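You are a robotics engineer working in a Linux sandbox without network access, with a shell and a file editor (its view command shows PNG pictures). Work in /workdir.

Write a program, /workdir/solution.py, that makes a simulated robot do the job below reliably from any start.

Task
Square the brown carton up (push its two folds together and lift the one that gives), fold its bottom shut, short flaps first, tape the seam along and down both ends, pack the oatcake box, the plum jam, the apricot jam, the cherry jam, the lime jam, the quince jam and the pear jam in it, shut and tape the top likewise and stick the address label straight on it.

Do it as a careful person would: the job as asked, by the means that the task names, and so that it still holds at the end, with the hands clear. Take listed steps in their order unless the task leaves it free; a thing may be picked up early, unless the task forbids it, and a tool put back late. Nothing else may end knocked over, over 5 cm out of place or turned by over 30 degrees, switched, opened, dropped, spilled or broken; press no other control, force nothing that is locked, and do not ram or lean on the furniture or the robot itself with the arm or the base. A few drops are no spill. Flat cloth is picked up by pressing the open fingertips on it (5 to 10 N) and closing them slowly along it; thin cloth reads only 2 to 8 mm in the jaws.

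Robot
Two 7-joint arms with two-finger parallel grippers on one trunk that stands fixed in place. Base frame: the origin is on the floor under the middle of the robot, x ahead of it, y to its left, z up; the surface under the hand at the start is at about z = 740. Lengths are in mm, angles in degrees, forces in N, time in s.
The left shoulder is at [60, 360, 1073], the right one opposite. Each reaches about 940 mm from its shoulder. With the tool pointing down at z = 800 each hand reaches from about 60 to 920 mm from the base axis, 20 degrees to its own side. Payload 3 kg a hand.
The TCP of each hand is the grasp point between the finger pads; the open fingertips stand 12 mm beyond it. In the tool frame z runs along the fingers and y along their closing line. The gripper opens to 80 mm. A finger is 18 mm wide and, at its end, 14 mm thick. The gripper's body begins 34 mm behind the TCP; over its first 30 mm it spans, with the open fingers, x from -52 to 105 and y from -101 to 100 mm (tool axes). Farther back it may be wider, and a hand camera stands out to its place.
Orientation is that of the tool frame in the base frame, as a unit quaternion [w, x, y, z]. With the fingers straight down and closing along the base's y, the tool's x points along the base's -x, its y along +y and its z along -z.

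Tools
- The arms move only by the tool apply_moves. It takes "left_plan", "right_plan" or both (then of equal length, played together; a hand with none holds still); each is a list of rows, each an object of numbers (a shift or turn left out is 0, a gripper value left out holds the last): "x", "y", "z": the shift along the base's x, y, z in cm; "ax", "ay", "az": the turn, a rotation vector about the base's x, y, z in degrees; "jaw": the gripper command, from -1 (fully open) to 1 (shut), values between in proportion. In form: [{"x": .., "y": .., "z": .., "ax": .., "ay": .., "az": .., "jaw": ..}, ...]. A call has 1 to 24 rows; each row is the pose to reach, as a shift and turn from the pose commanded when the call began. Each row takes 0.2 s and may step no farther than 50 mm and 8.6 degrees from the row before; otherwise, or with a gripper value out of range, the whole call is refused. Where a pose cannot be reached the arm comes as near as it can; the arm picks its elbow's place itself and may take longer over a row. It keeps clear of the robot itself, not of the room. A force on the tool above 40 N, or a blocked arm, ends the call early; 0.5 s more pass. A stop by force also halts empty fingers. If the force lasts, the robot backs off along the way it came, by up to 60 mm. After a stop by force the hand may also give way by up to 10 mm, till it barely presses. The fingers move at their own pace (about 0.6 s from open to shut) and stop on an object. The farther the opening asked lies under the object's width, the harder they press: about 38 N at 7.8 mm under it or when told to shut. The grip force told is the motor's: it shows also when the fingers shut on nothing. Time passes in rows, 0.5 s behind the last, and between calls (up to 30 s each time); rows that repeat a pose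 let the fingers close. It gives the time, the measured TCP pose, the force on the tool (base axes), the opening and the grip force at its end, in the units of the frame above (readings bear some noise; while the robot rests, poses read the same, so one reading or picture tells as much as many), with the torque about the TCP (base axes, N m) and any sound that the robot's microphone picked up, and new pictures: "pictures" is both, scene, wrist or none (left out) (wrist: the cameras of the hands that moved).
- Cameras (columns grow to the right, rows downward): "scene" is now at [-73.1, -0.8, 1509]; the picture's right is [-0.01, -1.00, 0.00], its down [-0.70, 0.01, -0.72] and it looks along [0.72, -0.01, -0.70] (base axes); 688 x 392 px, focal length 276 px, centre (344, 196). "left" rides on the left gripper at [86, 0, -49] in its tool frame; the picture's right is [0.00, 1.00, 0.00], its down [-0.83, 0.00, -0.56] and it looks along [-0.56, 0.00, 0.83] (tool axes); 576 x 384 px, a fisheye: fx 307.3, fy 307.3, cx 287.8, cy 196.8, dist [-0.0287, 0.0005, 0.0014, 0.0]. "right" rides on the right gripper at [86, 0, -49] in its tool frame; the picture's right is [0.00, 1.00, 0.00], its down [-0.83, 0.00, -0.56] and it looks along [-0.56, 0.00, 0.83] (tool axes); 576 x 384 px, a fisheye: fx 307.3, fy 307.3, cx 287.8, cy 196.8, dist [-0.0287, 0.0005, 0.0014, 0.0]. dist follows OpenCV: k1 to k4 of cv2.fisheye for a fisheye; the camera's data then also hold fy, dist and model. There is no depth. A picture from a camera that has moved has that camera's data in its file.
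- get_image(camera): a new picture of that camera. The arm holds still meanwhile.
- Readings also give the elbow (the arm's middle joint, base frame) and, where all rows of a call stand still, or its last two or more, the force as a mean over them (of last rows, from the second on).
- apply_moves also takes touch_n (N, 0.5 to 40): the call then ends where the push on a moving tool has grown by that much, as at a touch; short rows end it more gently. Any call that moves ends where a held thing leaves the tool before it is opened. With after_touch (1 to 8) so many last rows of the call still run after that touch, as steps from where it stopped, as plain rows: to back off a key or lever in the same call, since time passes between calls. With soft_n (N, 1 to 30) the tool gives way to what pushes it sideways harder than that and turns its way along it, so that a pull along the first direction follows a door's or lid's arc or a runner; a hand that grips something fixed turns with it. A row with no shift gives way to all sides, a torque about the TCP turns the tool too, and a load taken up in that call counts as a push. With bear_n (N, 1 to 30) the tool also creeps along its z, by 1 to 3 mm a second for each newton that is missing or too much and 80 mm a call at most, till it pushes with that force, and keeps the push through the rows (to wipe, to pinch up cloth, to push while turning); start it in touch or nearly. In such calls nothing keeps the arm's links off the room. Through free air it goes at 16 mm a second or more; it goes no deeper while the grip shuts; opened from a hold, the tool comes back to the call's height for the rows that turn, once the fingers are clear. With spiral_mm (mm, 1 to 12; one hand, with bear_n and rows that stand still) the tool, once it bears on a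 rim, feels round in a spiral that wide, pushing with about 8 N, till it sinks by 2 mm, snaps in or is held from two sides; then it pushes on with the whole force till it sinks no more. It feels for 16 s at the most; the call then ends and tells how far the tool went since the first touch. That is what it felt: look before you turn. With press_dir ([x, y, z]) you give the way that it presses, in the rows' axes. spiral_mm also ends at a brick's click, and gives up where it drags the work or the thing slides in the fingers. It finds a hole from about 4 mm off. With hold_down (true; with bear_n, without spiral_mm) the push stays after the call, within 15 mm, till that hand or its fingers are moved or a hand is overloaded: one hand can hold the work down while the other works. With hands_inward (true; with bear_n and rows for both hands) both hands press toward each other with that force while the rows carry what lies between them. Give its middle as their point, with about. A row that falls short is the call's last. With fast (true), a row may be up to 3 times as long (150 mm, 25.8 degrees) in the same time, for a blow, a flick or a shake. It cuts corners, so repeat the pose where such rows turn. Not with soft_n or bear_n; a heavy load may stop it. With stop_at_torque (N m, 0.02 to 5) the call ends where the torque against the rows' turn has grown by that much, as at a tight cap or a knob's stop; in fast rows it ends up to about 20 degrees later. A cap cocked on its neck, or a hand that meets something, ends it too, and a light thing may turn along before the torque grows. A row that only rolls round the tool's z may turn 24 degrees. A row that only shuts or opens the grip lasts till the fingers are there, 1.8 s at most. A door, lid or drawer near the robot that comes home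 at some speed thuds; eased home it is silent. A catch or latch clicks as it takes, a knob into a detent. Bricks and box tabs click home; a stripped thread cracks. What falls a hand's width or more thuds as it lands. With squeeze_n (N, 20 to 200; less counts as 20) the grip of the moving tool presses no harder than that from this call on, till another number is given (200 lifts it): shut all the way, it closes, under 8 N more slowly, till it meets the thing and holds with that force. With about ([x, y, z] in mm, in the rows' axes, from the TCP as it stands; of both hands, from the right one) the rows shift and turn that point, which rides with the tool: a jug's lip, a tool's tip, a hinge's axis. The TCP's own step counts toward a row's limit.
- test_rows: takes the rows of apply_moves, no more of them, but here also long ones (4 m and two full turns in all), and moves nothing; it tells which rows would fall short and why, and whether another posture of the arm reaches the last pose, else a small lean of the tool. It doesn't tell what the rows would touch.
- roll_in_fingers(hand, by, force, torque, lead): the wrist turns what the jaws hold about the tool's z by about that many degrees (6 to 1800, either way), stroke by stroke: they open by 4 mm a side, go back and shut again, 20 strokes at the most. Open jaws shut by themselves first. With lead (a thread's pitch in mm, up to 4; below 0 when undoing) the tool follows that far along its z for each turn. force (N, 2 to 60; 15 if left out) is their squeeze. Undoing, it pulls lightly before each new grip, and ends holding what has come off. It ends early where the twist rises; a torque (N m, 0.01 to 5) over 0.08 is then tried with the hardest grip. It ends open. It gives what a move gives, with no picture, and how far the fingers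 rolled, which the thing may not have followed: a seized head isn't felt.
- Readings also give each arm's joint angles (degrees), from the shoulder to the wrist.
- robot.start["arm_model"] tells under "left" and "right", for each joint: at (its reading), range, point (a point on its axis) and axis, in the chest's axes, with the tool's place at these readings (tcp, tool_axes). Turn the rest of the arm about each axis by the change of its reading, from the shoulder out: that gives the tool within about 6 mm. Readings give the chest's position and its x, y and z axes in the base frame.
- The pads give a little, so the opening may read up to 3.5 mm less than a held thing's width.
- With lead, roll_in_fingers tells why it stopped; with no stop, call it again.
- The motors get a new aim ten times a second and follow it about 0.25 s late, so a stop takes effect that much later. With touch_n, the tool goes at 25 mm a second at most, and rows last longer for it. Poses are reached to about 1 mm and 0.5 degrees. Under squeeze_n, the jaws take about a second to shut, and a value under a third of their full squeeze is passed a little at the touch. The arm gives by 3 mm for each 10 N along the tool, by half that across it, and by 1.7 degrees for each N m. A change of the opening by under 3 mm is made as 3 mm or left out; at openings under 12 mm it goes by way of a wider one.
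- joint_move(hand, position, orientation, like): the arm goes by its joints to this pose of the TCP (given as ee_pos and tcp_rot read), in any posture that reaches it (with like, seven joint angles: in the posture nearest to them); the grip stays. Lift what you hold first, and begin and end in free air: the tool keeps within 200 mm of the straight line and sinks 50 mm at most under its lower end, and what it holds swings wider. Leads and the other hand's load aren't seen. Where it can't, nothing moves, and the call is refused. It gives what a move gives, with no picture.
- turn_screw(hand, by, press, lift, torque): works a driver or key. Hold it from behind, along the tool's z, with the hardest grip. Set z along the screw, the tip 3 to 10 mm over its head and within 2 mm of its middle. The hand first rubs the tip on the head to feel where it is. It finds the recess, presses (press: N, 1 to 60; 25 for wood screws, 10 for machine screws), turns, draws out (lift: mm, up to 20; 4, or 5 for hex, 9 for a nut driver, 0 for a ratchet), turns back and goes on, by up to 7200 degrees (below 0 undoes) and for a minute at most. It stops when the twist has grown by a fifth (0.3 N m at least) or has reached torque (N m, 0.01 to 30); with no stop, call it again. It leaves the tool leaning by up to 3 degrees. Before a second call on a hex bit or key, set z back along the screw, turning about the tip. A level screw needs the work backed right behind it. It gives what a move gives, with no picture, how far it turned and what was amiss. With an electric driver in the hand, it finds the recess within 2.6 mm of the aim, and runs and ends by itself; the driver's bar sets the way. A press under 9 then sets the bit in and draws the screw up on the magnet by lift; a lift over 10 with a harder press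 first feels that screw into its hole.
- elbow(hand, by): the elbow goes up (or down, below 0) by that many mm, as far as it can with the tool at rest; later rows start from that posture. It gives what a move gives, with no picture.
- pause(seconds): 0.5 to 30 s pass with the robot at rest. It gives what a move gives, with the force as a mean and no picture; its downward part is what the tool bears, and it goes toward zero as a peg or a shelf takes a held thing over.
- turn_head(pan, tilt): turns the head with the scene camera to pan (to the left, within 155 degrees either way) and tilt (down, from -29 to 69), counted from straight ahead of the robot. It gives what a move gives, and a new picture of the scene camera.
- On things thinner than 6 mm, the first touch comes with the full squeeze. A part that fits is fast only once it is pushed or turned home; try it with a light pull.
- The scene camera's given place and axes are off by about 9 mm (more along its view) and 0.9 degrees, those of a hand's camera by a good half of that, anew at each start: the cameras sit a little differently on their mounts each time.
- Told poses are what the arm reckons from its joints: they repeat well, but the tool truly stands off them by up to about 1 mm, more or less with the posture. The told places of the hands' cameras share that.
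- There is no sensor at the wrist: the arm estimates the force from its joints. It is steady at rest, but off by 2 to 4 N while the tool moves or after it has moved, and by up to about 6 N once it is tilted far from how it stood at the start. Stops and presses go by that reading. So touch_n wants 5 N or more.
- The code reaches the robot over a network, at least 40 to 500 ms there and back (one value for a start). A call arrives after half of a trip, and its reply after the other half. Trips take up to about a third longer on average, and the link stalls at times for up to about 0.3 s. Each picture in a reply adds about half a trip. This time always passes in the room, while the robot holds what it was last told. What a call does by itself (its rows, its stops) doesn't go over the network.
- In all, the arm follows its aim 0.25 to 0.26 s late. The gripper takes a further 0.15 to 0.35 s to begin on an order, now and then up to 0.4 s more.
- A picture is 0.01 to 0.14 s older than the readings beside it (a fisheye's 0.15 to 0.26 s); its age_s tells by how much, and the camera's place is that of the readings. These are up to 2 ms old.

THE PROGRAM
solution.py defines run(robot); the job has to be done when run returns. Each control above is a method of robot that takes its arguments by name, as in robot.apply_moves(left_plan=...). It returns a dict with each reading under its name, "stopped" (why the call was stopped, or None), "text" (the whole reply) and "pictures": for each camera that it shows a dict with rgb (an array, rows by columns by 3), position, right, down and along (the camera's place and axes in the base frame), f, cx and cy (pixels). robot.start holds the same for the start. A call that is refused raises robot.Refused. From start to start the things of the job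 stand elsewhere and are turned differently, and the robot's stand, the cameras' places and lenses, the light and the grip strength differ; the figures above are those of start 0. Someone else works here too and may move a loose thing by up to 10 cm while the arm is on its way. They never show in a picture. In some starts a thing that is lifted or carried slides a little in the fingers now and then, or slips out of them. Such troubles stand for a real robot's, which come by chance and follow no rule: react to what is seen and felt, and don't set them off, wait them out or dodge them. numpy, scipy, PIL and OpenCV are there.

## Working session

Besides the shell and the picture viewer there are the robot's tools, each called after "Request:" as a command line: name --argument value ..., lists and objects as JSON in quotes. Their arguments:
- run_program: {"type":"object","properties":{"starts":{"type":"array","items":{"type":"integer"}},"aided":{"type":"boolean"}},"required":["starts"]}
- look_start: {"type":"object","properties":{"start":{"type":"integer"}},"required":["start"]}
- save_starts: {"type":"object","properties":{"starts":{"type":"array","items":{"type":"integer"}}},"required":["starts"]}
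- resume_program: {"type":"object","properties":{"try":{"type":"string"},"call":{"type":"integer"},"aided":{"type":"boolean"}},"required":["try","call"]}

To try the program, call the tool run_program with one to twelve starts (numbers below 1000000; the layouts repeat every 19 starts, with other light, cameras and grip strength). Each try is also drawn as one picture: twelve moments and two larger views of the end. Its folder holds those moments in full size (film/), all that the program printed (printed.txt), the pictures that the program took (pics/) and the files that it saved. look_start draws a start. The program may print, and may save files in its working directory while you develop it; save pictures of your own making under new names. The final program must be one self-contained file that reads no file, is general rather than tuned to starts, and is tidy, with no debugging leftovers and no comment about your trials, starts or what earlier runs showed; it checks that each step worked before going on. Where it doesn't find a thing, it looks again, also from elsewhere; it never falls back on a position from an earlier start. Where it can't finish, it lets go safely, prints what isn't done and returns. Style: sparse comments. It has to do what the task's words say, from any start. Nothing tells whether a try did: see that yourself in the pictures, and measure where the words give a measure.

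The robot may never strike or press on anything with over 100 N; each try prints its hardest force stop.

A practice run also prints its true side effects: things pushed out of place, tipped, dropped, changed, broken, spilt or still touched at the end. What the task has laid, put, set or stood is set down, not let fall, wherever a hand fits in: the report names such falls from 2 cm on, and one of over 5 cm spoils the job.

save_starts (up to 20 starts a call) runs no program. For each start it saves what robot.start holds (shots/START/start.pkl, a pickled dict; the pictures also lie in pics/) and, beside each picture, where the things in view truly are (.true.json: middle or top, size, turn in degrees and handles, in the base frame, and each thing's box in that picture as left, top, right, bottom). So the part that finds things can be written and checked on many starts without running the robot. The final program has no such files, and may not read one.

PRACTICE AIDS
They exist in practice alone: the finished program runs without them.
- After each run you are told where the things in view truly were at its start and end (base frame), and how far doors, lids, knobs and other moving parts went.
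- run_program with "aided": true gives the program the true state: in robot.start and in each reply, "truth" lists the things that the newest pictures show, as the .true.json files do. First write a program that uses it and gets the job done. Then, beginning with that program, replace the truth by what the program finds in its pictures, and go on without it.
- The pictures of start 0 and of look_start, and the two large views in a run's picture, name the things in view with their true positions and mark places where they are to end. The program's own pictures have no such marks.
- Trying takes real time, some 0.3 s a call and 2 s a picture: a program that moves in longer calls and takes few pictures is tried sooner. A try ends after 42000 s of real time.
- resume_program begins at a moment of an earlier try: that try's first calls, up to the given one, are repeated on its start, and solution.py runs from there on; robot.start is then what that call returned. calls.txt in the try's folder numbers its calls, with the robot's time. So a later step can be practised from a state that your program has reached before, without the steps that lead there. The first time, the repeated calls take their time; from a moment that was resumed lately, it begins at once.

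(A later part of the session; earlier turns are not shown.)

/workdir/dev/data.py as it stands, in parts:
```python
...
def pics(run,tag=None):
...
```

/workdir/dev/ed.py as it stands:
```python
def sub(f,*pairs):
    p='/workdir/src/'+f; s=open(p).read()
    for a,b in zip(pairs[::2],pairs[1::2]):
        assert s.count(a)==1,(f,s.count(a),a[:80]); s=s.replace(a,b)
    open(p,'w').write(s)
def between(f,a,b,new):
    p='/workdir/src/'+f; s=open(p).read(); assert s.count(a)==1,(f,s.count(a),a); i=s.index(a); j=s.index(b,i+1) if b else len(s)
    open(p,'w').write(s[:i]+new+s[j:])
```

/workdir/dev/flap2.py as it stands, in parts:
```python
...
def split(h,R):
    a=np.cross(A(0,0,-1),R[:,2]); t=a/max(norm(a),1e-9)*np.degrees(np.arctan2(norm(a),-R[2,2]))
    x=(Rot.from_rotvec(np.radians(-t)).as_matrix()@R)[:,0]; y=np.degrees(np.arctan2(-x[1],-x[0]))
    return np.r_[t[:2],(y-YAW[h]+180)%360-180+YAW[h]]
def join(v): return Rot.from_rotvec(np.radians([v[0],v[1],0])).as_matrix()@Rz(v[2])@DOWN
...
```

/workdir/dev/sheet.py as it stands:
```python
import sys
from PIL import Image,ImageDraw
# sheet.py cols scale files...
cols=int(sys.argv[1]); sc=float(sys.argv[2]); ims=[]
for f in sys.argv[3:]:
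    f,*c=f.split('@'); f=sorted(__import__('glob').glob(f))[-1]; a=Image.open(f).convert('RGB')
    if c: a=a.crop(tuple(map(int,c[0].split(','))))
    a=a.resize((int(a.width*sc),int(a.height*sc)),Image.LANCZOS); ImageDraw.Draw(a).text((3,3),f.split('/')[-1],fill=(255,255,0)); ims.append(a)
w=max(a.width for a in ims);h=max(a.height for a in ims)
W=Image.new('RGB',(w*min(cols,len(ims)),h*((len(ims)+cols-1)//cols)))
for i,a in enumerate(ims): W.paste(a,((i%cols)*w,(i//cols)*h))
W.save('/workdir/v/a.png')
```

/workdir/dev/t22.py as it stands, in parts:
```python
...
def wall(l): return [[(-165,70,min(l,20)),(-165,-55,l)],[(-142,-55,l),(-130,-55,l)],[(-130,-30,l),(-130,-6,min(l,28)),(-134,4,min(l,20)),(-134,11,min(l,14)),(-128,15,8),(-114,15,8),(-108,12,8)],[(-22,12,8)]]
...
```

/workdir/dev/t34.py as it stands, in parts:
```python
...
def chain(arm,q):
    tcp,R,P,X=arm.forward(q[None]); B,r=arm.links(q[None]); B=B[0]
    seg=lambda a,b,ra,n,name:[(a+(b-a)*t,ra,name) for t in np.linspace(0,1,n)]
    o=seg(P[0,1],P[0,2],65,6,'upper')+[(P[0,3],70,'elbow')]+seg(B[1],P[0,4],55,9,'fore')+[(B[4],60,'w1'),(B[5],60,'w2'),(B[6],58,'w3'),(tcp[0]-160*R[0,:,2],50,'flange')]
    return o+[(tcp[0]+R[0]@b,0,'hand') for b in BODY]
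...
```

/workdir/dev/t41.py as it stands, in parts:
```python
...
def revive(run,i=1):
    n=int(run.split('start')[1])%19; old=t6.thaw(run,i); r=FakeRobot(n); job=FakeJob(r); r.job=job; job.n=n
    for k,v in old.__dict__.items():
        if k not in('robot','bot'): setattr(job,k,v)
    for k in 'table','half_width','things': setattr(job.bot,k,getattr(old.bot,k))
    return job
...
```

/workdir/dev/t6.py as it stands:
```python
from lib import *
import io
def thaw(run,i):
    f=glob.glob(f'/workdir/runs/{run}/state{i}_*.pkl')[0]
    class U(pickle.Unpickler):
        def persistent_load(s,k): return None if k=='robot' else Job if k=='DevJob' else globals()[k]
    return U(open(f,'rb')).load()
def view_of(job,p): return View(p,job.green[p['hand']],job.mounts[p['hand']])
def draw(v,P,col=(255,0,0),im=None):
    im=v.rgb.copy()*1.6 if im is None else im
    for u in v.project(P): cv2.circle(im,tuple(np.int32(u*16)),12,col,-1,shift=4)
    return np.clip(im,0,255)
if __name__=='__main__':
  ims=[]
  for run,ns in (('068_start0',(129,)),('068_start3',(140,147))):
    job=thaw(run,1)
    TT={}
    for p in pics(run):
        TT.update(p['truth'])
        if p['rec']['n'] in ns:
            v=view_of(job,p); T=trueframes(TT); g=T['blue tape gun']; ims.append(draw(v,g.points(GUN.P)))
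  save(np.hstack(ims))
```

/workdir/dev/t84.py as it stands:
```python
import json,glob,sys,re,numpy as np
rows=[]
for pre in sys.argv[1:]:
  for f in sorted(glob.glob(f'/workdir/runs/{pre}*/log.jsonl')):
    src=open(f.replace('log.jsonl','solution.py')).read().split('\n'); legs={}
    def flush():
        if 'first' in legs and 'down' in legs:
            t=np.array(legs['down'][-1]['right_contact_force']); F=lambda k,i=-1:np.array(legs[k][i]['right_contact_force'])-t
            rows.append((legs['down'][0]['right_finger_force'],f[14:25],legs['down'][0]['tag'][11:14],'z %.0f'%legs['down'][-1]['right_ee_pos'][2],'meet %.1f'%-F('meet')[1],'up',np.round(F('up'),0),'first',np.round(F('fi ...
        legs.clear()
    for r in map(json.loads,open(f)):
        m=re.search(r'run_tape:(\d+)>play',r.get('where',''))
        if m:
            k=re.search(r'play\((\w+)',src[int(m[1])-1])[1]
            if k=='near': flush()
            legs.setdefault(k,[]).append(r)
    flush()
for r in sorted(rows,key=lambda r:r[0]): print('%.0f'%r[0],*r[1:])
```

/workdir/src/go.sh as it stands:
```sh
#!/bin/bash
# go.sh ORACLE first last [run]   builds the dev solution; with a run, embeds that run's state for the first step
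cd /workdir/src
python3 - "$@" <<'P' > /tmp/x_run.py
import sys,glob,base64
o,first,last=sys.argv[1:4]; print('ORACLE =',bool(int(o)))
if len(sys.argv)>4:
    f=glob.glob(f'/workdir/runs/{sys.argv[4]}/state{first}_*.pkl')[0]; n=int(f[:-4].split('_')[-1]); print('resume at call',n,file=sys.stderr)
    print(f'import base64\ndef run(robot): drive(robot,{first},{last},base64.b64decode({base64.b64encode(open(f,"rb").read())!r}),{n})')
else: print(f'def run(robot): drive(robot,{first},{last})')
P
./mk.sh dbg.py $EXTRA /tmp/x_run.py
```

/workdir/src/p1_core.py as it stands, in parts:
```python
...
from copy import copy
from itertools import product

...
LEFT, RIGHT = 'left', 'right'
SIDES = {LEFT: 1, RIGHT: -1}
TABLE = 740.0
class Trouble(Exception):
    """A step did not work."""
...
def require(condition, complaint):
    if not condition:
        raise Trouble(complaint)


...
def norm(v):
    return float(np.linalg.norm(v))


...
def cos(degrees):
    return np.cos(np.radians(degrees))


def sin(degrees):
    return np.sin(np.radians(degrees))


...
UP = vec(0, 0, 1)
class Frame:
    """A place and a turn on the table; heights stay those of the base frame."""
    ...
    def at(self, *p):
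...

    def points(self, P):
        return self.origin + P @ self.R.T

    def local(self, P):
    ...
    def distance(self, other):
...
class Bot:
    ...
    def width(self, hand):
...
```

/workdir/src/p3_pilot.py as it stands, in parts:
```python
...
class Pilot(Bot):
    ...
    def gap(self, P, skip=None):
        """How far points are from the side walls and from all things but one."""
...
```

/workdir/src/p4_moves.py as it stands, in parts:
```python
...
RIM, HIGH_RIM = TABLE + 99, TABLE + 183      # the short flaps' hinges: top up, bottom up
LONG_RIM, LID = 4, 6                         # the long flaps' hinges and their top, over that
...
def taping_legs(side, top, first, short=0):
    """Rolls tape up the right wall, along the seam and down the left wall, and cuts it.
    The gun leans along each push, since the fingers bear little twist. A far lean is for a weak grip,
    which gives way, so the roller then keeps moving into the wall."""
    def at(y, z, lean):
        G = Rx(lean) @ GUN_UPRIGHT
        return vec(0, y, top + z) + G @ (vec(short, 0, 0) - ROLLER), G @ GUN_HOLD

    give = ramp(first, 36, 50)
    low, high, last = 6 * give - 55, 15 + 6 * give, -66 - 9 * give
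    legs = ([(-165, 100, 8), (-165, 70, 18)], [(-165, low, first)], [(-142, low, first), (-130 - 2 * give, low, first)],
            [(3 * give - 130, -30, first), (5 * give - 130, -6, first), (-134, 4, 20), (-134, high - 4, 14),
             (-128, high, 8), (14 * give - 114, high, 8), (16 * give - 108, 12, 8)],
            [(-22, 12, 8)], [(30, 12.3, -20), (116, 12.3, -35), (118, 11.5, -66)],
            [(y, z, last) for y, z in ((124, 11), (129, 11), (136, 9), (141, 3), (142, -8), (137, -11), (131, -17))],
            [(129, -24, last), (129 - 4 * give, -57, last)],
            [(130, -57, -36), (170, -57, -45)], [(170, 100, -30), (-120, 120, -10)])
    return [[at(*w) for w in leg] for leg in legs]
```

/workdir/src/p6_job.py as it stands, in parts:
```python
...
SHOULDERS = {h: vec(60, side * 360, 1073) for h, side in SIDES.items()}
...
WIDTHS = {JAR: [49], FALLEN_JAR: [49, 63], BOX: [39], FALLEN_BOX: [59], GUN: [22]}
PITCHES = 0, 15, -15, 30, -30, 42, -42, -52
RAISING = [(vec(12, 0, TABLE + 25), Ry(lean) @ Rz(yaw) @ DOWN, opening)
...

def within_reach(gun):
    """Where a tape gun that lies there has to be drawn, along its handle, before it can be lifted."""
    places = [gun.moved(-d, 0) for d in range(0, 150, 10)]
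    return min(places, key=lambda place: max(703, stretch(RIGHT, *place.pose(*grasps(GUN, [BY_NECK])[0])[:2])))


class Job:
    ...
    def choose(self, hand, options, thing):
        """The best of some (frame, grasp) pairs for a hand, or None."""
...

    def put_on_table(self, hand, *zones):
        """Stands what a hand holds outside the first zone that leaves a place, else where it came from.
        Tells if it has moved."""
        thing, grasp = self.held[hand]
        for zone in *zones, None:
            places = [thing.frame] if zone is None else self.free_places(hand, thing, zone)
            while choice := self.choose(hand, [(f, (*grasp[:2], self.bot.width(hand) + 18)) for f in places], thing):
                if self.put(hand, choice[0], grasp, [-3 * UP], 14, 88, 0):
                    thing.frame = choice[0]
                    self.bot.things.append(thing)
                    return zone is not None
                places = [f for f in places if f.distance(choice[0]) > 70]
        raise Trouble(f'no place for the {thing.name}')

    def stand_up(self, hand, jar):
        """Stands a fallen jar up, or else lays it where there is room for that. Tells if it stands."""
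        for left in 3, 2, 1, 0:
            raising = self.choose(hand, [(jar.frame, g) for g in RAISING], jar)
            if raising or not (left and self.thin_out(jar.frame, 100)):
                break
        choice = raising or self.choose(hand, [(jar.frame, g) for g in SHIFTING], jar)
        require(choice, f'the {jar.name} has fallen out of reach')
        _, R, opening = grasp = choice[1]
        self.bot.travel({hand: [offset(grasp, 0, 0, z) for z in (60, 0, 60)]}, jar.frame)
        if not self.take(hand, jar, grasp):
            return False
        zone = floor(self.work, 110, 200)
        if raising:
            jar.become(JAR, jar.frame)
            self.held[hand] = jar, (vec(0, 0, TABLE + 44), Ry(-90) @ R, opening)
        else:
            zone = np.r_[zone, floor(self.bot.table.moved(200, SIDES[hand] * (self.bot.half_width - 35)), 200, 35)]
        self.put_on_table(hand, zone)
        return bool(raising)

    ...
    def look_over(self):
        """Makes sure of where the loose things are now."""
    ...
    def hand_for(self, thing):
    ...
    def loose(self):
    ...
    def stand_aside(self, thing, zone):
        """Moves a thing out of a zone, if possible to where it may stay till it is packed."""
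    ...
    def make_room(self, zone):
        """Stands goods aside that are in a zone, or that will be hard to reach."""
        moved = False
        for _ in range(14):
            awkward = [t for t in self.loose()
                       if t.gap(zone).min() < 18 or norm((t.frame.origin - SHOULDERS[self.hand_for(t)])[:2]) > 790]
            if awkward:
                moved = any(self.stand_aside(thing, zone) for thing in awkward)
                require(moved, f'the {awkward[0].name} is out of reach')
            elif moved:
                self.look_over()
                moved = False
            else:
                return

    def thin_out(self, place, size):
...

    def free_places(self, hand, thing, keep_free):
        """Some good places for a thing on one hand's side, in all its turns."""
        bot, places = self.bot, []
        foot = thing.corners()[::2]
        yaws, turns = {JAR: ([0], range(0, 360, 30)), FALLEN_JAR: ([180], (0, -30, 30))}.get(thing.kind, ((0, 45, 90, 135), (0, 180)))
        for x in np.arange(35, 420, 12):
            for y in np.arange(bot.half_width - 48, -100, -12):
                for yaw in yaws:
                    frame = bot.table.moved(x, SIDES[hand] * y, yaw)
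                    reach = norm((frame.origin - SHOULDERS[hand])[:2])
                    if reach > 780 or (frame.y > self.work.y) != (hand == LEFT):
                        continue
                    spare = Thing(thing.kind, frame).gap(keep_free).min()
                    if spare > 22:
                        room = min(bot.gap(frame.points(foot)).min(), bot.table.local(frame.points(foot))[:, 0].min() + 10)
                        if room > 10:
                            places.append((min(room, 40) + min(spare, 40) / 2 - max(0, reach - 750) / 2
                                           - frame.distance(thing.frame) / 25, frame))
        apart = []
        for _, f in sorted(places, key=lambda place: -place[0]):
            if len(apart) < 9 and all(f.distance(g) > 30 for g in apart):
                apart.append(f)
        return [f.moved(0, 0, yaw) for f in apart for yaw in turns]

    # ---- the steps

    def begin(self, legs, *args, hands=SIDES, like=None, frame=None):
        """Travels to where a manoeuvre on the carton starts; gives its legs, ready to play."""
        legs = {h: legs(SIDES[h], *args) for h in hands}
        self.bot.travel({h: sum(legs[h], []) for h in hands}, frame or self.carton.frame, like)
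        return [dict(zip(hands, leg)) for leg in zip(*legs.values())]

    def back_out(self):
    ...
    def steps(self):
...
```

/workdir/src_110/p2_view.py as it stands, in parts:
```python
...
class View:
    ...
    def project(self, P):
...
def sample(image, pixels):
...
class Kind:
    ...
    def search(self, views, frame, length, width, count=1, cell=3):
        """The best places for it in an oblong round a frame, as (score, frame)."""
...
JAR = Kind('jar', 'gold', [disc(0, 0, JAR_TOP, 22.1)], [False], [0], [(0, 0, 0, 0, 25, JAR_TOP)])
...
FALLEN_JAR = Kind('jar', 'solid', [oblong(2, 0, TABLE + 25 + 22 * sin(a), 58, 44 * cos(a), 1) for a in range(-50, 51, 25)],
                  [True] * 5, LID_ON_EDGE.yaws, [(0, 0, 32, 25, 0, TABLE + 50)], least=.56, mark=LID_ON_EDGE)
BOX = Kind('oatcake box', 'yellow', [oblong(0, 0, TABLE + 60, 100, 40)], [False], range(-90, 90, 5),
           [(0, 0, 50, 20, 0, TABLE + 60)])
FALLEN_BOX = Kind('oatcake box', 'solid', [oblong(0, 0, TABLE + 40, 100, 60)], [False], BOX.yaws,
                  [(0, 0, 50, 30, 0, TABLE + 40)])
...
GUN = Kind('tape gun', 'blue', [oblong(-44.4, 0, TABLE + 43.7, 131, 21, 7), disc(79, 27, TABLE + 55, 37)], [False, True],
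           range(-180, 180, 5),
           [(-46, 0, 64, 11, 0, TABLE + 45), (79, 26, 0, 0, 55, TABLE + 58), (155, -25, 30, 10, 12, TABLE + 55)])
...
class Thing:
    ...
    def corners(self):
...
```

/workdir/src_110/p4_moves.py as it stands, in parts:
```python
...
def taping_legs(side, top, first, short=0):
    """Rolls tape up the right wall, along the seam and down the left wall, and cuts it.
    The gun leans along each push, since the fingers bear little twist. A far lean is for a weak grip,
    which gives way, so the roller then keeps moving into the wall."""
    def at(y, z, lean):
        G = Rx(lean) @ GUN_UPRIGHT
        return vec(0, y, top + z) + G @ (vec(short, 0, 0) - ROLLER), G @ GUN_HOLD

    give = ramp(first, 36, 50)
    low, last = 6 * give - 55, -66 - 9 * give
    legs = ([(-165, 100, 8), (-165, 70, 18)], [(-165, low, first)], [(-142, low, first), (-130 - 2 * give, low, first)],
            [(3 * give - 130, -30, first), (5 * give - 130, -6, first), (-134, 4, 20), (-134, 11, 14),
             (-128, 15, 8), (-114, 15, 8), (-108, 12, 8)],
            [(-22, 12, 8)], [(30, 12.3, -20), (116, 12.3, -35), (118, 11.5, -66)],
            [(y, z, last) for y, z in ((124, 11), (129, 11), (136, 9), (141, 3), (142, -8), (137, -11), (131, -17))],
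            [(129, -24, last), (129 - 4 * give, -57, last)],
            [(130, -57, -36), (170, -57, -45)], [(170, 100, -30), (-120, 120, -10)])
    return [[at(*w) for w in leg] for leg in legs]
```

```bash
cd /workdir/dev; cat > e.py <<'E'
from ed import *
sub('p1_core.py','from itertools import product','from itertools import chain, product')
between('p6_job.py','    def put_on_table(','    def stand_up(','''    def put_on_table(self, hand, *zones):
        """Stands what a hand holds outside the first zone that leaves a place, else where it came from.
        Tells if it has moved."""
        thing, grasp = self.held[hand]
        home = thing.frame
        for places in chain(*(self.free_places(hand, thing, zone) for zone in zones), [[home]]):
            places = [f.moved(0, 0, yaw) for f in places for yaw in TURNS[thing.kind]]
            while choice := self.choose(hand, [(f, (*grasp[:2], self.bot.width(hand) + 18)) for f in places], thing):
                if self.put(hand, choice[0], grasp, [-3 * UP], 14, 88, 0):
                    thing.frame = choice[0]
                    self.bot.things.append(thing)
                    return thing.frame.distance(home) > 1
                places = [f for f in places if f.distance(choice[0]) > 70]
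        raise Trouble(f'no place for the {thing.name}')

''')
between('p6_job.py','    def free_places(','    # ---- the steps','''    def free_places(self, hand, thing, keep_free):
        """Batches of places for a thing on one hand's side. The first leave room for others that have to move."""
        bot, merits, foot = self.bot, {}, thing.corners()[::2]
        yaws = {JAR: [0], FALLEN_JAR: [180]}.get(thing.kind, (0, 45, 90, 135))
        for x, y, yaw in product(np.arange(35, 420, 12), np.arange(bot.half_width - 48, -100, -12), yaws):
            frame = bot.table.moved(x, SIDES[hand] * y, yaw)
            reach = norm((frame.origin - SHOULDERS[hand])[:2])
            if reach < 780 and (frame.y > self.work.y) == (hand == LEFT):
                spare = Thing(thing.kind, frame).gap(keep_free).min()
                room = min(bot.gap(frame.points(foot)).min(), bot.table.local(frame.points(foot))[:, 0].min() + 10)
                if spare > 22 and room > 10 and bot.gap(frame.at(0, 0, TABLE + 130)) > 60:
                    merits[frame] = min(room, 40) + min(spare, 40) / 2 - max(0, reach - 750) / 2 - frame.distance(thing.frame) / 25
        waiting = sum(self.hand_for(t) == hand and t.gap(keep_free).min() < 18 for t in self.loose())
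        spots = np.array([f.origin for f in merits])
        left = {f: capacity(spots, f.origin, waiting) for f in merits}
        apart = []
        for f in sorted(merits, key=lambda f: (left[f], merits[f]), reverse=True):
            if all(f.distance(g) > 30 for g in apart):
                apart.append(f)
        for count in range(waiting, -1, -1):
            yield [f for f in apart if left[f] == count][:9]

''')
sub('p6_job.py','''def within_reach(gun):''','''def capacity(spots, taken, enough):
    """How many more jars fit on some spots once one is taken."""
    for count in range(enough):
        spots = spots[np.linalg.norm(spots - taken, axis=1) > 70]
        if not len(spots):
            return count
        taken = spots[np.linalg.norm(spots - spots.mean(0), axis=1).argmax()]
    return enough


def within_reach(gun):''',
'''PITCHES = 0,''','''TURNS = {JAR: range(0, 360, 30), FALLEN_JAR: (0, -30, 30), BOX: (0, 180), FALLEN_BOX: (0, 180), GUN: [0]}
PITCHES = 0,''',
'''            if awkward:
                moved = any(self.stand_aside(thing, zone) for thing in awkward)
                require(moved, f'the {awkward[0].name} is out of reach')
            elif moved:
                self.look_over()
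                moved = False
            else:
                return
''','''            if any(self.stand_aside(thing, zone) for thing in awkward):
                moved = True
            elif moved:
                self.look_over()
                moved = False
            else:
                break
        require(all(t.gap(zone).min() > -10 for t in self.loose()), 'there is no room to work in')
''')
E
python3 e.py; cat > t91.py <<'E'
from t41 import *
run,i=sys.argv[1],int(sys.argv[2])
job=revive(run,i)
op=job.put_on_table
def put(hand,*frames):
    t=job.held[hand][0]; a=t.frame; t0=time.time()
    try: return op(hand,*frames)
    finally: print(t.name,round(a.x),round(a.y),'->',round(t.frame.x),round(t.frame.y),'%.1fs'%(time.time()-t0))
job.put_on_table=put
try:
    for k,(name,step) in enumerate(job.steps()):
        if k>=max(1,i-1): print(name); step()
except Trouble as e: print(name,e)
print([w[:100] for w in job.robot.warn[:6]])
E
OMP_NUM_THREADS=1 python3 t91.py 110_start87 5 & OMP_NUM_THREADS=1 python3 t91.py 110_start87 1 > /tmp/b.txt; wait; cat /tmp/b.txt
```

```text
taping the bottom
quince jam 747 -364 -> 639 -304 1.3s
pear jam 795 -244 -> 699 -328 3.5s
tape gun 883 -338 -> 883 -338 0.2s
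turning it over
quince jam 639 -304 -> 807 -196 0.3s
pear jam 699 -328 -> 807 -280 0.6s
spreading the top flaps
quince jam 807 -196 -> 627 -316 0.6s
pear jam 807 -280 -> 747 -316 0.6s
packing
shutting the top
taping the top
tape gun 883 -338 -> 883 -338 0.6s
sticking the label on
drawing the hands back
['links -2 slack3 right tape:576>run_tape:604>get_ready:595>travel:142', 'hands 9 spread:642>perform:481', 'hands 9 shut:560>perform:481', 'hands 6 shut:560>perform:481', 'hands 6 shut:560>perform:481', 'hands 7 shut:560>perform:481']
squaring the carton
oatcake box 665 417 -> 627 433 1.4s
cherry jam 787 362 -> 771 469 0.5s
lime jam 648 -211 -> 615 -400 0.7s
quince jam 643 -322 -> 747 -364 0.7s
pear jam 730 -205 -> 795 -244 0.7s
standing it bottom up
shutting the bottom
taping the bottom
quince jam 747 -364 -> 639 -304 1.4s
pear jam 795 -244 -> 699 -328 3.7s
tape gun 883 -338 -> 883 -338 0.2s
turning it over
quince jam 639 -304 -> 807 -196 0.4s
pear jam 699 -328 -> 807 -280 0.6s
spreading the top flaps
quince jam 807 -196 -> 627 -316 0.6s
pear jam 807 -280 -> 747 -316 0.6s
packing
shutting the top
taping the top
tape gun 883 -338 -> 883 -338 0.7s
sticking the label on
drawing the hands back
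['hands 9 shut:560>perform:481', 'hands 6 shut:560>perform:481', 'hands 6 shut:560>perform:481', 'hands 7 shut:560>perform:481', 'hands 11 shut:560>perform:481', 'hands 6 shut:560>perform:481']
```

```bash
cd /workdir/dev; OMP_NUM_THREADS=1 python3 fake.py 2>&1 | grep -v "hands [0-9]" | cut -c1-200; cd ../src; ./go.sh 0 5 5 110_start91
```

```text
0: t=1106 calls=404 jm=8 moved=6 
1: t=1082 calls=395 jm=5 moved=6 near oatcake box 3 left square:492>open_out:502>make_room:389>stand_aside:381>pick:220>take:228
2: t=1136 calls=421 jm=8 moved=8 
3: t=1093 calls=398 jm=6 moved=6 
4: t=1119 calls=408 jm=9 moved=6 
5: t=15 calls=5 jm=1 moved=0 FAIL looking round survey:17>travel:47 no safe way for the arm
      left plan 33 from [ 367.2  512.1 1040. ] q [-42.3 -34.2  12.  155.   16.   62.6  60.6] entry [ 367.2  512.1 1040. ] room 303 n=44 best 56 [-32.6 -33.6   2.6 155.3  10.3  61.4  65.4] ((56, 'slack
      right plan -1434 from [ 560. -300. 1080.] q [ 19.7  -8.  -12.4 126.3  -2.   61.6   8.3] entry [ 683.8  206.6 1040. ] room 42 n=0
6: t=1082 calls=397 jm=6 moved=6 
7: t=1143 calls=419 jm=5 moved=8 
8: t=1215 calls=442 jm=18 moved=7 CHOOSE oatcake box room-11 stretch664 left plan 28 from [ 656.9  222.4 1033.8] q [ -5.3  13.6  15.8 107.5  12.   59.9 -96.1] entry [715. 450. 842.] room 26 n=61 best 
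    CHOOSE oatcake box room-11 stretch664 left plan 28 from [ 656.9  222.4 1033.8] q [ -5.3  13.6  15.8 107.5  12.   59.9 -96.1] entry [715. 450. 842.] room 26 n=113 best 142 [ -3.4  36.6  -4.9 101.3 
9: t=1135 calls=411 jm=11 moved=6 
10: t=1120 calls=404 jm=7 moved=6 
11: t=1218 calls=451 jm=10 moved=9 
12: t=1118 calls=407 jm=9 moved=6 
13: t=1149 calls=423 jm=10 moved=7 
14: t=1082 calls=399 jm=8 moved=6 
15: t=1193 calls=438 jm=14 moved=8 links -6 wall right square:492>open_out:502>make_room:389>stand_aside:381>put_on_table:270>put:244>travel:142
16: t=1093 calls=396 jm=4 moved=6 
17: t=1095 calls=399 jm=6 moved=6 
18: t=1148 calls=421 jm=12 moved=7 resume at call 173
```

Request:
resume_program --try "110_start91" --call 173 --aided true

```text
start 91: the program ran to its end; ended at 580 s after 66 calls; force stops 0; side effects: none; picture: runs/111_start91/film.png
truly, at the start (base frame, mm): brown carton middle [695.0, 106.0, 742.0], turned -78.0 degrees; oatcake box middle [783.0, 423.0, 770.0], turned 158.0 degrees; brown carton inside top [652.0, 97.0, 828.0], turned -78.0 degrees; plum jam middle [661.0, 293.0, 772.0], turned 42.0 degrees; apricot jam middle [664.0, 400.0, 772.0], turned 167.0 degrees; cherry jam middle [781.0, 303.0, 772.0], turned -119.0 degrees; lime jam middle [650.0, -226.0, 772.0], turned 106.0 degrees; quince jam middle [674.0, -336.0, 772.0], turned 67.0 degrees; pear jam middle [736.0, -227.0, 772.0], turned -77.0 degrees; address label middle [941.0, 284.0, 815.0], turned -77.0 degrees; brown carton back bottom flap middle [638.0, -80.0, 752.0], turned to 0.0 degrees (shut 90.0, open 0.0); brown carton back wall middle [730.0, -60.0, 752.0], turned to 178.0 degrees (shut 90.0, open 0.0); brown carton back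 top flap middle [822.0, -41.0, 752.0], turned to 0.0 degrees (shut 90.0, open 0.0); brown carton left bottom flap middle [600.0, 122.0, 749.0], turned to 0.0 degrees (shut 90.0, open 0.0); brown carton left wall middle [688.0, 140.0, 749.0], turned to 2.0 degrees (shut 90.0, open 0.0); brown carton front bottom flap middle [603.0, 87.0, 742.0], turned to 0.0 degrees (shut 90.0, open 0.0)
truly, at the end (base frame, mm): brown carton middle [588.0, -44.0, 876.0], turned -100.0 degrees; oatcake box middle [783.0, 423.0, 770.0], turned 158.0 degrees; brown carton inside top [674.0, -59.0, 921.0], turned -100.0 degrees; plum jam middle [688.0, 516.0, 772.0], turned 42.0 degrees; apricot jam middle [664.0, 400.0, 772.0], turned 167.0 degrees; cherry jam middle [736.0, 323.0, 772.0], turned -119.0 degrees; lime jam middle [639.0, -449.0, 772.0], turned 105.0 degrees; quince jam middle [795.0, -438.0, 772.0], turned 37.0 degrees; pear jam middle [723.0, -474.0, 772.0], turned 13.0 degrees; address label middle [941.0, 284.0, 815.0], turned -77.0 degrees; brown carton right wall middle [653.0, -179.0, 876.0], turned to 89.9 degrees (shut 90.0, open 0.0); brown carton right bottom flap middle [660.0, -136.0, 923.0], turned to 90.0 degrees (shut 90.0, open 0.0); brown carton left wall middle [696.0, 61.0, 876.0], turned to 89.9 degrees (shut 90.0, open 0.0); brown carton left bottom flap middle [688.0, 19.0, 923.0], turned to 90.0 degrees (shut 90.0, open 0.0); brown carton front bottom flap middle [631.0, -51.0, 927.0], turned to 90.2 degrees (shut 90.0, open 0.0); brown carton back bottom flap middle [717.0, -67.0, 927.0], turned to 90.2 degrees (shut 90.0, open 0.0)
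truly, parts that move: brown carton back bottom flap turns from 90 (shut) to 0 (open) degrees: 0 at the start, 0 to 90.3 on the way, 90.2 at the end; brown carton back wall turns from 90 (shut) to 0 (open) degrees: 178 at the start, 45 to 178 on the way, 90.1 at the end; brown carton back top flap turns from 90 (shut) to 0 (open) degrees: 0 at the start, -1.5 to 0.9 on the way, 0.9 at the end; brown carton left bottom flap turns from 90 (shut) to 0 (open) degrees: 0 at the start, 0 to 101 on the way, 90 at the end; brown carton left wall turns from 90 (shut) to 0 (open) degrees: 2 at the start, 2 to 135 on the way, 89.9 at the end; brown carton front bottom flap turns from 90 (shut) to 0 (open) degrees: 0 at the start, 0 to 90.3 on the way, 90.2 at the end; brown carton left top flap turns from 90 (shut) to 0 (open) degrees: 0 at the start, 0 to 0 on the way, -0 at the end; brown carton front top flap turns from 90 (shut) to 0 (open) degrees: 0 at the start, 0 to 0.8 on the way, 0.6 at the end
done 239 207
```

```bash
cd /workdir/dev; python3 t84.py 111; python3 t49.py 111; python3 t18.py 111; cd ../src; ./go.sh 0 0 99
```

```text
20 111_start91 bot z 974 meet 6.4 up [-2. -4. 10.] first [-2. -3.  8.] w 22.0 dz -0.7
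111_start91 bot grip 20 z 974 meet 6.4 up 2.3 | top 10.3 7.7 10.4 2.1 | corner 4.5 end 4.5 | w 22.8 23.1 24.8 torque [-0.62 -0.25  0.03] ['up']
111_start91 239 bot ##############################..................... 0.54 .........#####################..................... 0.45
```

```bash
cd /workdir/dev; python3 lg.py 111_start91 209 239 | cut -c1-200; cat t18.py; python3 t18.py 110_start8; ls ../runs/111_start91/*.png; python3 sheet.py 2 1.5 "../runs/111_start91/p23[89]*.png"
```

```text
209 apply tape:1760>run_tape:1794>play:239 l[685 8 944]F[-1 1 10]w40 r[616 -378 974]F[1 0 -1]w22 
210 apply tape:1760>run_tape:1796>play:239 l[686 9 944]F[-1 2 10]w40 r[622 -348 974]F[-2 -6 -2]w23 heard: rip
211 apply tape:1760>run_tape:1797>play:239 l[686 9 944]F[0 1 10]w40 r[628 -313 1053]F[-1 -2 -4]w24 heard: rip
212 apply tape:1760>run_tape:1797>play:239 l[686 9 944]F[-1 2 10]w40 r[636 -263 1117]F[-1 -1 -3]w22 
213 apply tape:1760>run_tape:1797>play:239 l[686 9 943]F[0 2 9]w40 r[648 -204 1123]F[-1 -3 10]w22 heard: snap, rip
214 apply tape:1760>run_tape:1800>play:239 l[686 9 943]F[0 2 9]w40 r[660 -136 1123]F[-1 -3 7]w22 heard: rip, rip
215 apply tape:1760>run_tape:1801>play:239 l[684 8 952]F[0 0 -2]w39 r[660 -136 1122]F[-1 -3 7]w22 
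216 apply tape:1760>run_tape:1802>play:239 l[701 352 1230]F[0 0 -1]w80 r[660 -136 1122]F[-1 -1 6]w22 
217 apply tape:1760>run_tape:1803>play:239 l[700 353 1230]F[-1 1 0]w80 r[683 -3 1130]F[-1 -2 10]w22 heard: rip, rip
218 apply tape:1760>run_tape:1803>play:239 l[701 353 1230]F[1 1 0]w80 r[706 126 1113]F[0 -3 4]w22 heard: rip, rip
219 apply tape:1760>run_tape:1803>play:239 l[701 353 1230]F[0 0 1]w80 r[721 210 1044]F[1 0 2]w22 heard: rip
220 apply tape:1760>run_tape:1804>play:239 l[646 -94 1116]F[0 0 1]w80 r[721 210 1044]F[1 0 2]w22 
221 apply tape:1760>run_tape:1805>play:239 l[663 -112 961]F[0 1 0]w80 r[721 210 1044]F[0 -1 3]w22 
222 apply tape:1760>run_tape:1806>play:239 l[664 -112 941]F[-1 0 8]w80 r[721 210 1044]F[1 -1 3]w22 
223 apply tape:1760>run_tape:1807>play:239 l[664 -112 941]F[0 -1 8]w80 r[726 238 991]F[0 5 -2]w23 heard: rip
224 apply tape:1760>run_tape:1808>play:239 l[664 -112 941]F[0 -2 7]w80 r[724 232 951]F[0 5 0]w24 heard: rip
225 apply tape:1760>run_tape:1809>play:239 l[664 -113 941]F[0 -2 7]w80 r[712 168 1024]F[2 7 -1]w25 
226 apply tape:1760>run_tape:1809>play:239 l[664 -113 941]F[0 -2 7]w80 r[722 214 1023]F[-1 0 -1]w25 
227 apply tape:1760>run_tape:1810>play:239 l[647 -8 1218]F[0 1 -1]w80 r[722 214 1024]F[-1 0 -1]w25 
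228 apply tape:1760>run_tape:1812>play:239 l[706 382 1249]F[1 -1 -1]w80 r[722 214 1024]F[0 0 -3]w25 
229 apply run_tape:1813>handle:1489>play:239 l[706 382 1248]F[0 1 0]w80 r[652 -176 1235]F[0 0 -2]w22 heard: snap
230 apply put:1428>travel:785>play:239 l[706 382 1249]F[0 0 1]w80 r[766 -272 1055]F[-1 0 -2]w22 
231 apply put:1428>travel:785>play:239 l[706 382 1249]F[-1 0 0]w80 r[864 -355 858]F[0 -1 -2]w22 
232 apply put:1431>feel:279>play:239 l[706 382 1249]F[-2 0 0]w80 r[864 -355 772]F[1 -1 1]w22 row 19 (right hand): changed by as much as was asked
233 apply let_go:1440>grip:273>play:239 l[706 382 1249]F[-2 0 0]w80 r[864 -355 772]F[1 -1 2]w36 
234 apply let_go:1443>shift:269>play:239 l[706 382 1249]F[-2 -1 -1]w80 r[864 -355 801]F[1 0 -1]w36 
235 apply let_go:1444>shift:269>play:239 l[706 382 1249]F[1 1 -1]w80 r[864 -355 864]F[2 0 0]w36 
236 apply inspect:1353>travel:785>play:239 l[717 187 1037]F[-1 1 0]w80 r[628 -304 1037]F[1 0 2]w80 
237 pause inspect:1354>look:1261>rest:259 l[717 187 1037]F[-1 1 0]w80 r[628 -304 1036]F[1 0 2]w80 
238 get_i tape:1761>inspect:1354>look:1262  
239 get_i tape:1761>inspect:1354>look:1262  
239 CARTON bottom 2 guess (672.9, -58.8, -10.1) [90, 90, 90, 90] got (672.6, -58.3, -10.4) [70, 70, 90, 90] 0.74 true (674.5, -59.0, -10.2) [90, 90, 90, 90] [89.9]
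from t6 import *
import sys,re
for run in sorted(glob.glob(f'/workdir/runs/{sys.argv[1]}*')):
    run=run.split('/')[-1]; st=sorted(glob.glob(f'/workdir/runs/{run}/state*.pkl')); job=thaw(run,int(st[0].split('state')[1].split('_')[0]))
    PP={p['rec']['n']:p for p in pics(run)}
    for l in open(f'/workdir/runs/{run}/log.jsonl'):
        r=json.loads(l); t=r.get('text','')
        if r['call']=='say' and t.startswith('CARTON') and '[90, 90, 90, 90] got' in t and r['tag'].startswith('taping'):
            f=Frame(*eval(re.search(r'got (\(.*?\))',t)[1])); top=(HIGH_RIM if 'bottom' in t else RIM)+LID; o=[]
            for n,side in ((r['n']-1,1),(r['n'],-1)):
                v=view_of(job,PP[n]); zs=np.arange(2,104,2)
                P=f.points(np.array([[(x,side*124,top-z) for x in (-10,0,10,-50,-42,42,50)] for z in zs])); b=sample(v.colours[...,1],v.project(P))
                d=np.median(b[:,3:],1)-np.median(b[:,:3],1); o.append(''.join('#' if x>.1 else '.' for x in d)+' %.2f'%np.median(d[d>.1]))
            print(run,r['n'],t.split()[1][:3],*o)
110_start80 222 bot #############################...................... 0.54 ##############################..................... 0.49
110_start80 476 top ################################################### 0.37 ################################################### 0.35
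110_start82 208 bot #############################...................... 0.55 ##############################..................... 0.52
110_start82 465 top ################################################### 0.40 ################################################### 0.40
110_start83 211 bot ##############################..................... 0.54 ##############################..................... 0.49
110_start83 464 top ################################################### 0.37 ################################################### 0.36
110_start84 228 bot ##############################..................... 0.58 ##############################..................... 0.50
110_start84 515 top ################################################### 0.40 ################################################### 0.40
../runs/111_start91/film.png
../runs/111_start91/p186_left.png
../runs/111_start91/p187_right.png
../runs/111_start91/p191_right.png
../runs/111_start91/p238_left.png
../runs/111_start91/p239_right.png
```

View /workdir/v/a.png

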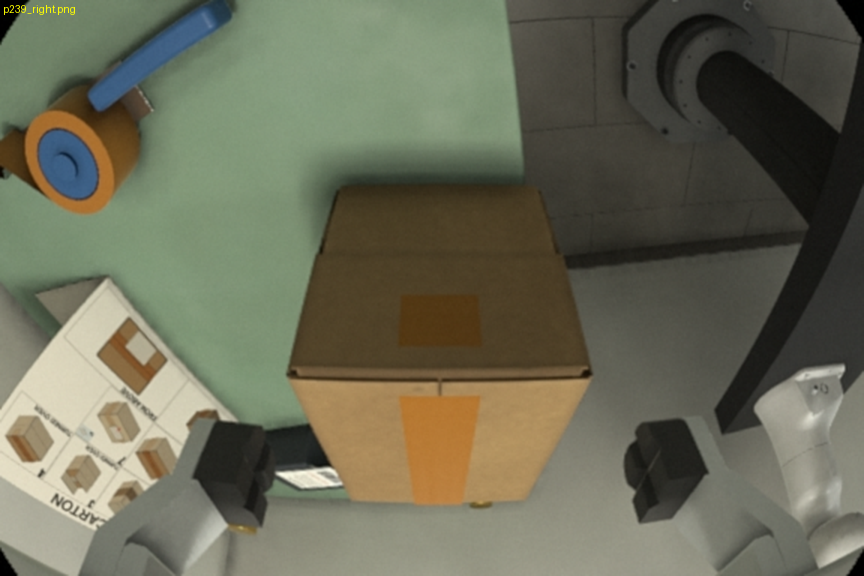

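```bash
cd /workdir/dev; cat > e.py <<'E'
from ed import *
sub('p4_moves.py','''    low, high, last = 6 * give - 55, 15 + 6 * give, -66 - 9 * give
''','''    low, last = 6 * give - 55, -66 - 9 * give
    over = [(y + 12 * give * cos(lean), z + 12 * give * sin(lean), lean)
            for y, z, lean in ((-134, 4, 20), (-134, 11, 14), (-128, 15, 8), (-114, 15, 8), (-108, 12, 8))]
''','''            [(3 * give - 130, -30, first), (5 * give - 130, -6, first), (-134, 4, 20), (-134, high - 4, 14),
             (-128, high, 8), (14 * give - 114, high, 8), (16 * give - 108, 12, 8)],''',
'''            [(3 * give - 130, -30, first), (5 * give - 130, 9 * give - 6, first), *over[:-1], (over[-1][0], 12, 8)],''',
'''which gives way, so the roller then keeps moving into the wall."""''','''which gives way, so the roller then keeps moving into the wall, and lags."""''')
E
python3 e.py; cat > t92.py <<'E'
from t6 import *
import sys,re
for run in sorted(sum((glob.glob(f'/workdir/runs/{a}*') for a in sys.argv[1:]),[])):
    run=run.split('/')[-1]; st=sorted(glob.glob(f'/workdir/runs/{run}/state*.pkl')); job=thaw(run,int(st[0].split('state')[1].split('_')[0]))
    PP={p['rec']['n']:p for p in pics(run)}
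    for l in open(f'/workdir/runs/{run}/log.jsonl'):
        r=json.loads(l); t=r.get('text','')
        if r['call']=='say' and t.startswith('CARTON') and '[90, 90, 90, 90] got' in t and r['tag'].startswith('taping'):
            f=Frame(*eval(re.search(r'got (\(.*?\))',t)[1])); top=(HIGH_RIM if 'bottom' in t else RIM)+LID; o=[]
            for n,side in ((r['n']-1,1),(r['n'],-1)):
                v=view_of(job,PP[n])
                spots=[(side*y,top) for y in (10,40,70,100,106,110,114)]+[(side*124,top-z) for z in (8,11,14,20,32,44)]
                P=f.points(np.array([[(x,y,z) for x in (-10,0,10,-50,-42,42,50)] for y,z in spots])); b=sample(v.colours[...,1],v.project(P))
                d=np.median(b[:,3:],1)-np.median(b[:,:3],1); o.append(' '.join('%2d'%(100*x) for x in d))
            print(run,t.split()[1][:3],' | '.join(o))
E
python3 t92.py 106 110 111; cd ../src;  ./go.sh 0 5 5 110_start91
```

```text
106_start65 bot 36 39 42 44 47 46 51 66 67 62 81 69 61 | 35 38 42 42 43 45 49 49 48 48 47 50 53
106_start65 top 51 45 52 51 50 53 54 42 47 50 47 48 40 | 45 48 48 45 46 47 51 47 42 44 41 38 39
106_start67 bot 35 38 39 42 41 46 45 59 58 56 50 53 66 | 36 40 42 45 45 46 50 55 55 51 57 55 57
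106_start67 top 47 51 47 46 47 48 48 38 37 41 39 43 34 | 47 49 47 47 45 47 50 44 43 42 37 40 39
106_start69 bot 35 38 40 42 43 43 46 54 53 52 53 50 53 | 35 38 42 42 44 45 46 60 57 59 54 56 53
106_start69 top 45 45 45 45 44 45 48 39 37 36 38 34 36 | 47 46 49 48 47 48 49 44 39 41 39 38 38
106_start70 bot 34 38 38 46 44 46 43 58 53 54 52 54 58 | 36 41 44 45 45 46 49 48 51 48 49 45 48
106_start70 top 47 49 48 48 49 48 50 44 44 41 39 38 39 | 46 47 47 43 42 46 45 42 39 37 34 38 42
106_start71 bot 36 41 43 44 46 46 44 57 60 59 59 55 55 | 35 38 42 43 44 45 47 49 48 51 50 54 48
106_start71 top 46 47 50 46 49 48 48 38 38 39 37 37 37 | 46 47 44 46 44 43 46 44 41 40 37 38 38
106_start72 bot 34 37 38 43 45 44 46 61 59 56 60 53 55 | 33 36 40 42 42 43 46 47 44 43 45 45 45
106_start73 bot 33 36 37 42 43 42 47 52 52 54 51 48 53 | 37 37 41 44 45 49 49 57 55 55 45 51 59
106_start73 top 45 45 45 43 45 45 46 39 39 39 35 36 34 | 47 47 47 45 50 48 49 44 46 44 39 37 40
110_start74 bot 42 42 47 47 45 48 50 72 72 68 63 58 65 | 33 39 40 44 46 47 47 56 54 55 48 47 50
110_start74 top 50 50 53 48 50 49 51 44 48 47 43 40 41 | 48 45 45 46 44 45 44 45 48 46 37 38 41
110_start76 bot 33 37 39 43 45 45 48 53 55 53 53 52 54 | 34 38 42 45 44 46 49 52 55 51 54 53 50
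110_start76 top 45 47 46 46 46 46 46 38 41 41 38 37 36 | 46 47 48 46 46 46 49 45 41 40 40 42 37
110_start77 bot 32 35 39 41 42 45 42 59 57 55 55 56 60 | 38 40 42 46 46 46 49 53 53 56 53 54 57
110_start77 top 45 48 48 48 47 47 51 43 45 45 44 43 43 | 48 48 48 47 46 46 47 46 46 42 43 41 43
110_start78 bot 34 37 38 43 44 42 45 65 70 57 48 55 56 | 35 38 40 44 40 42 45 49 56 52 60 54 57
110_start78 top 42 43 42 45 43 44 42 35 36 35 35 44 40 | 45 49 45 46 45 45 45 46 44 49 43 47 36
110_start79 bot 34 37 39 41 42 47 46 60 55 55 46 60 58 | 32 36 42 42 44 48 49 54 48 53 53 47 63
110_start79 top 48 46 48 46 47 45 46 50 40 42 53 47 41 | 46 49 48 47 51 50 53 41 39 43 38 42 45
110_start80 bot 34 36 39 42 43 44 43 55 54 55 57 50 54 | 35 38 40 43 44 45 47 48 48 51 49 48 49
110_start80 top 44 45 46 45 45 45 48 38 38 39 39 38 37 | 43 45 45 44 43 43 45 35 38 37 34 32 34
110_start82 bot 34 35 41 42 44 45 46 59 55 58 58 53 54 | 37 40 41 43 44 45 48 54 54 52 55 52 52
110_start82 top 47 46 48 46 45 48 50 44 41 38 40 38 40 | 46 49 47 46 46 46 47 43 44 44 41 39 39
110_start83 bot 35 39 40 43 42 44 44 57 54 57 56 57 51 | 35 37 42 43 44 45 47 51 48 45 41 44 48
110_start83 top 45 46 45 44 45 43 44 40 37 39 39 37 37 | 45 43 46 45 43 45 49 41 32 37 35 36 36
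110_start84 bot 36 39 42 41 44 43 46 63 52 62 64 57 64 | 33 37 40 41 43 42 47 46 50 52 47 52 53
110_start84 top 45 48 48 48 51 49 51 42 45 41 40 39 41 | 42 47 46 48 46 46 48 37 42 40 41 47 39
111_start91 bot 33 37 37 40 42 42 46 56 57 53 52 54 54 | 34 37 42 37  2  0  0  1  1  0 11 45 47resume at call 173
```

Request:
resume_program --try "110_start91" --call 173 --aided true

```text
start 91: the program ran to its end; ended at 551 s after 60 calls; force stops 1, the hardest at 45 N; side effects: parcel gun is still touched; picture: runs/112_start91/film.png
truly, at the start (base frame, mm): brown carton middle [695.0, 106.0, 742.0], turned -78.0 degrees; oatcake box middle [783.0, 423.0, 770.0], turned 158.0 degrees; brown carton inside top [652.0, 97.0, 828.0], turned -78.0 degrees; plum jam middle [661.0, 293.0, 772.0], turned 42.0 degrees; apricot jam middle [664.0, 400.0, 772.0], turned 167.0 degrees; cherry jam middle [781.0, 303.0, 772.0], turned -119.0 degrees; lime jam middle [650.0, -226.0, 772.0], turned 106.0 degrees; quince jam middle [674.0, -336.0, 772.0], turned 67.0 degrees; pear jam middle [736.0, -227.0, 772.0], turned -77.0 degrees; address label middle [941.0, 284.0, 815.0], turned -77.0 degrees; brown carton back bottom flap middle [638.0, -80.0, 752.0], turned to 0.0 degrees (shut 90.0, open 0.0); brown carton back wall middle [730.0, -60.0, 752.0], turned to 178.0 degrees (shut 90.0, open 0.0); brown carton back top flap middle [822.0, -41.0, 752.0], turned to 0.0 degrees (shut 90.0, open 0.0); brown carton left bottom flap middle [600.0, 122.0, 749.0], turned to 0.0 degrees (shut 90.0, open 0.0); brown carton left wall middle [688.0, 140.0, 749.0], turned to 2.0 degrees (shut 90.0, open 0.0); brown carton front bottom flap middle [603.0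, 87.0, 742.0], turned to 0.0 degrees (shut 90.0, open 0.0)
truly, at the end (base frame, mm): brown carton middle [635.0, 188.0, 876.0], turned -97.0 degrees; brown carton inside top [721.0, 178.0, 921.0], turned -97.0 degrees; plum jam middle [688.0, 516.0, 772.0], turned 42.0 degrees; apricot jam middle [664.0, 400.0, 772.0], turned 167.0 degrees; lime jam middle [639.0, -449.0, 772.0], turned 105.0 degrees; quince jam middle [795.0, -438.0, 772.0], turned 37.0 degrees; pear jam middle [723.0, -474.0, 772.0], turned 13.0 degrees; address label middle [941.0, 284.0, 815.0], turned -77.0 degrees; blue tape gun middle [722.0, 170.0, 1032.0], turned -99.0 degrees; brown carton left bottom flap middle [730.0, 255.0, 923.0], turned to 89.7 degrees (shut 90.0, open 0.0); brown carton back bottom flap middle [764.0, 171.0, 928.0], turned to 89.4 degrees (shut 90.0, open 0.0); brown carton front bottom flap middle [678.0, 183.0, 927.0], turned to 89.6 degrees (shut 90.0, open 0.0); brown carton left wall middle [736.0, 298.0, 876.0], turned to 89.3 degrees (shut 90.0, open 0.0); brown carton back wall middle [807.0, 166.0, 876.0], turned to 90.7 degrees (shut 90.0, open 0.0); brown carton right top flap middle [707.0, 56.0, 787.0], turned to 0.0 degrees (shut 90.0, open 0.0); brown carton left top flap middle [736.0, 297.0, 787.0], turned to 0.2 degrees (shut 90.0, open 0.0)
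truly, parts that move: brown carton back bottom flap turns from 90 (shut) to 0 (open) degrees: 0 at the start, 0 to 89.8 on the way, 89.4 at the end; brown carton back wall turns from 90 (shut) to 0 (open) degrees: 178 at the start, 90.1 to 178 on the way, 90.7 at the end; brown carton back top flap turns from 90 (shut) to 0 (open) degrees: 0 at the start, 0 to 0 on the way, 0 at the end; brown carton left bottom flap turns from 90 (shut) to 0 (open) degrees: 0 at the start, 0 to 89.7 on the way, 89.7 at the end; brown carton left wall turns from 90 (shut) to 0 (open) degrees: 2 at the start, 2 to 89.9 on the way, 89.3 at the end; brown carton front bottom flap turns from 90 (shut) to 0 (open) degrees: 0 at the start, 0 to 90 on the way, 89.6 at the end; brown carton right bottom flap turns from 90 (shut) to 0 (open) degrees: 86.7 at the start, 86.7 to 89.7 on the way, 89.7 at the end; brown carton right wall turns from 90 (shut) to 0 (open) degrees: 89.9 at the start, 89.4 to 89.9 on the way, 89.4 at the end
FAIL 5 taping the bottom 231 <lambda>:1925>tape:1761>run_tape:1808>play:239>send:253>check_stop:265 Stopped('stopped in row 14 (right hand): the force on the tool passed its limit at 45 N (the readings are from after the stop)')
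```

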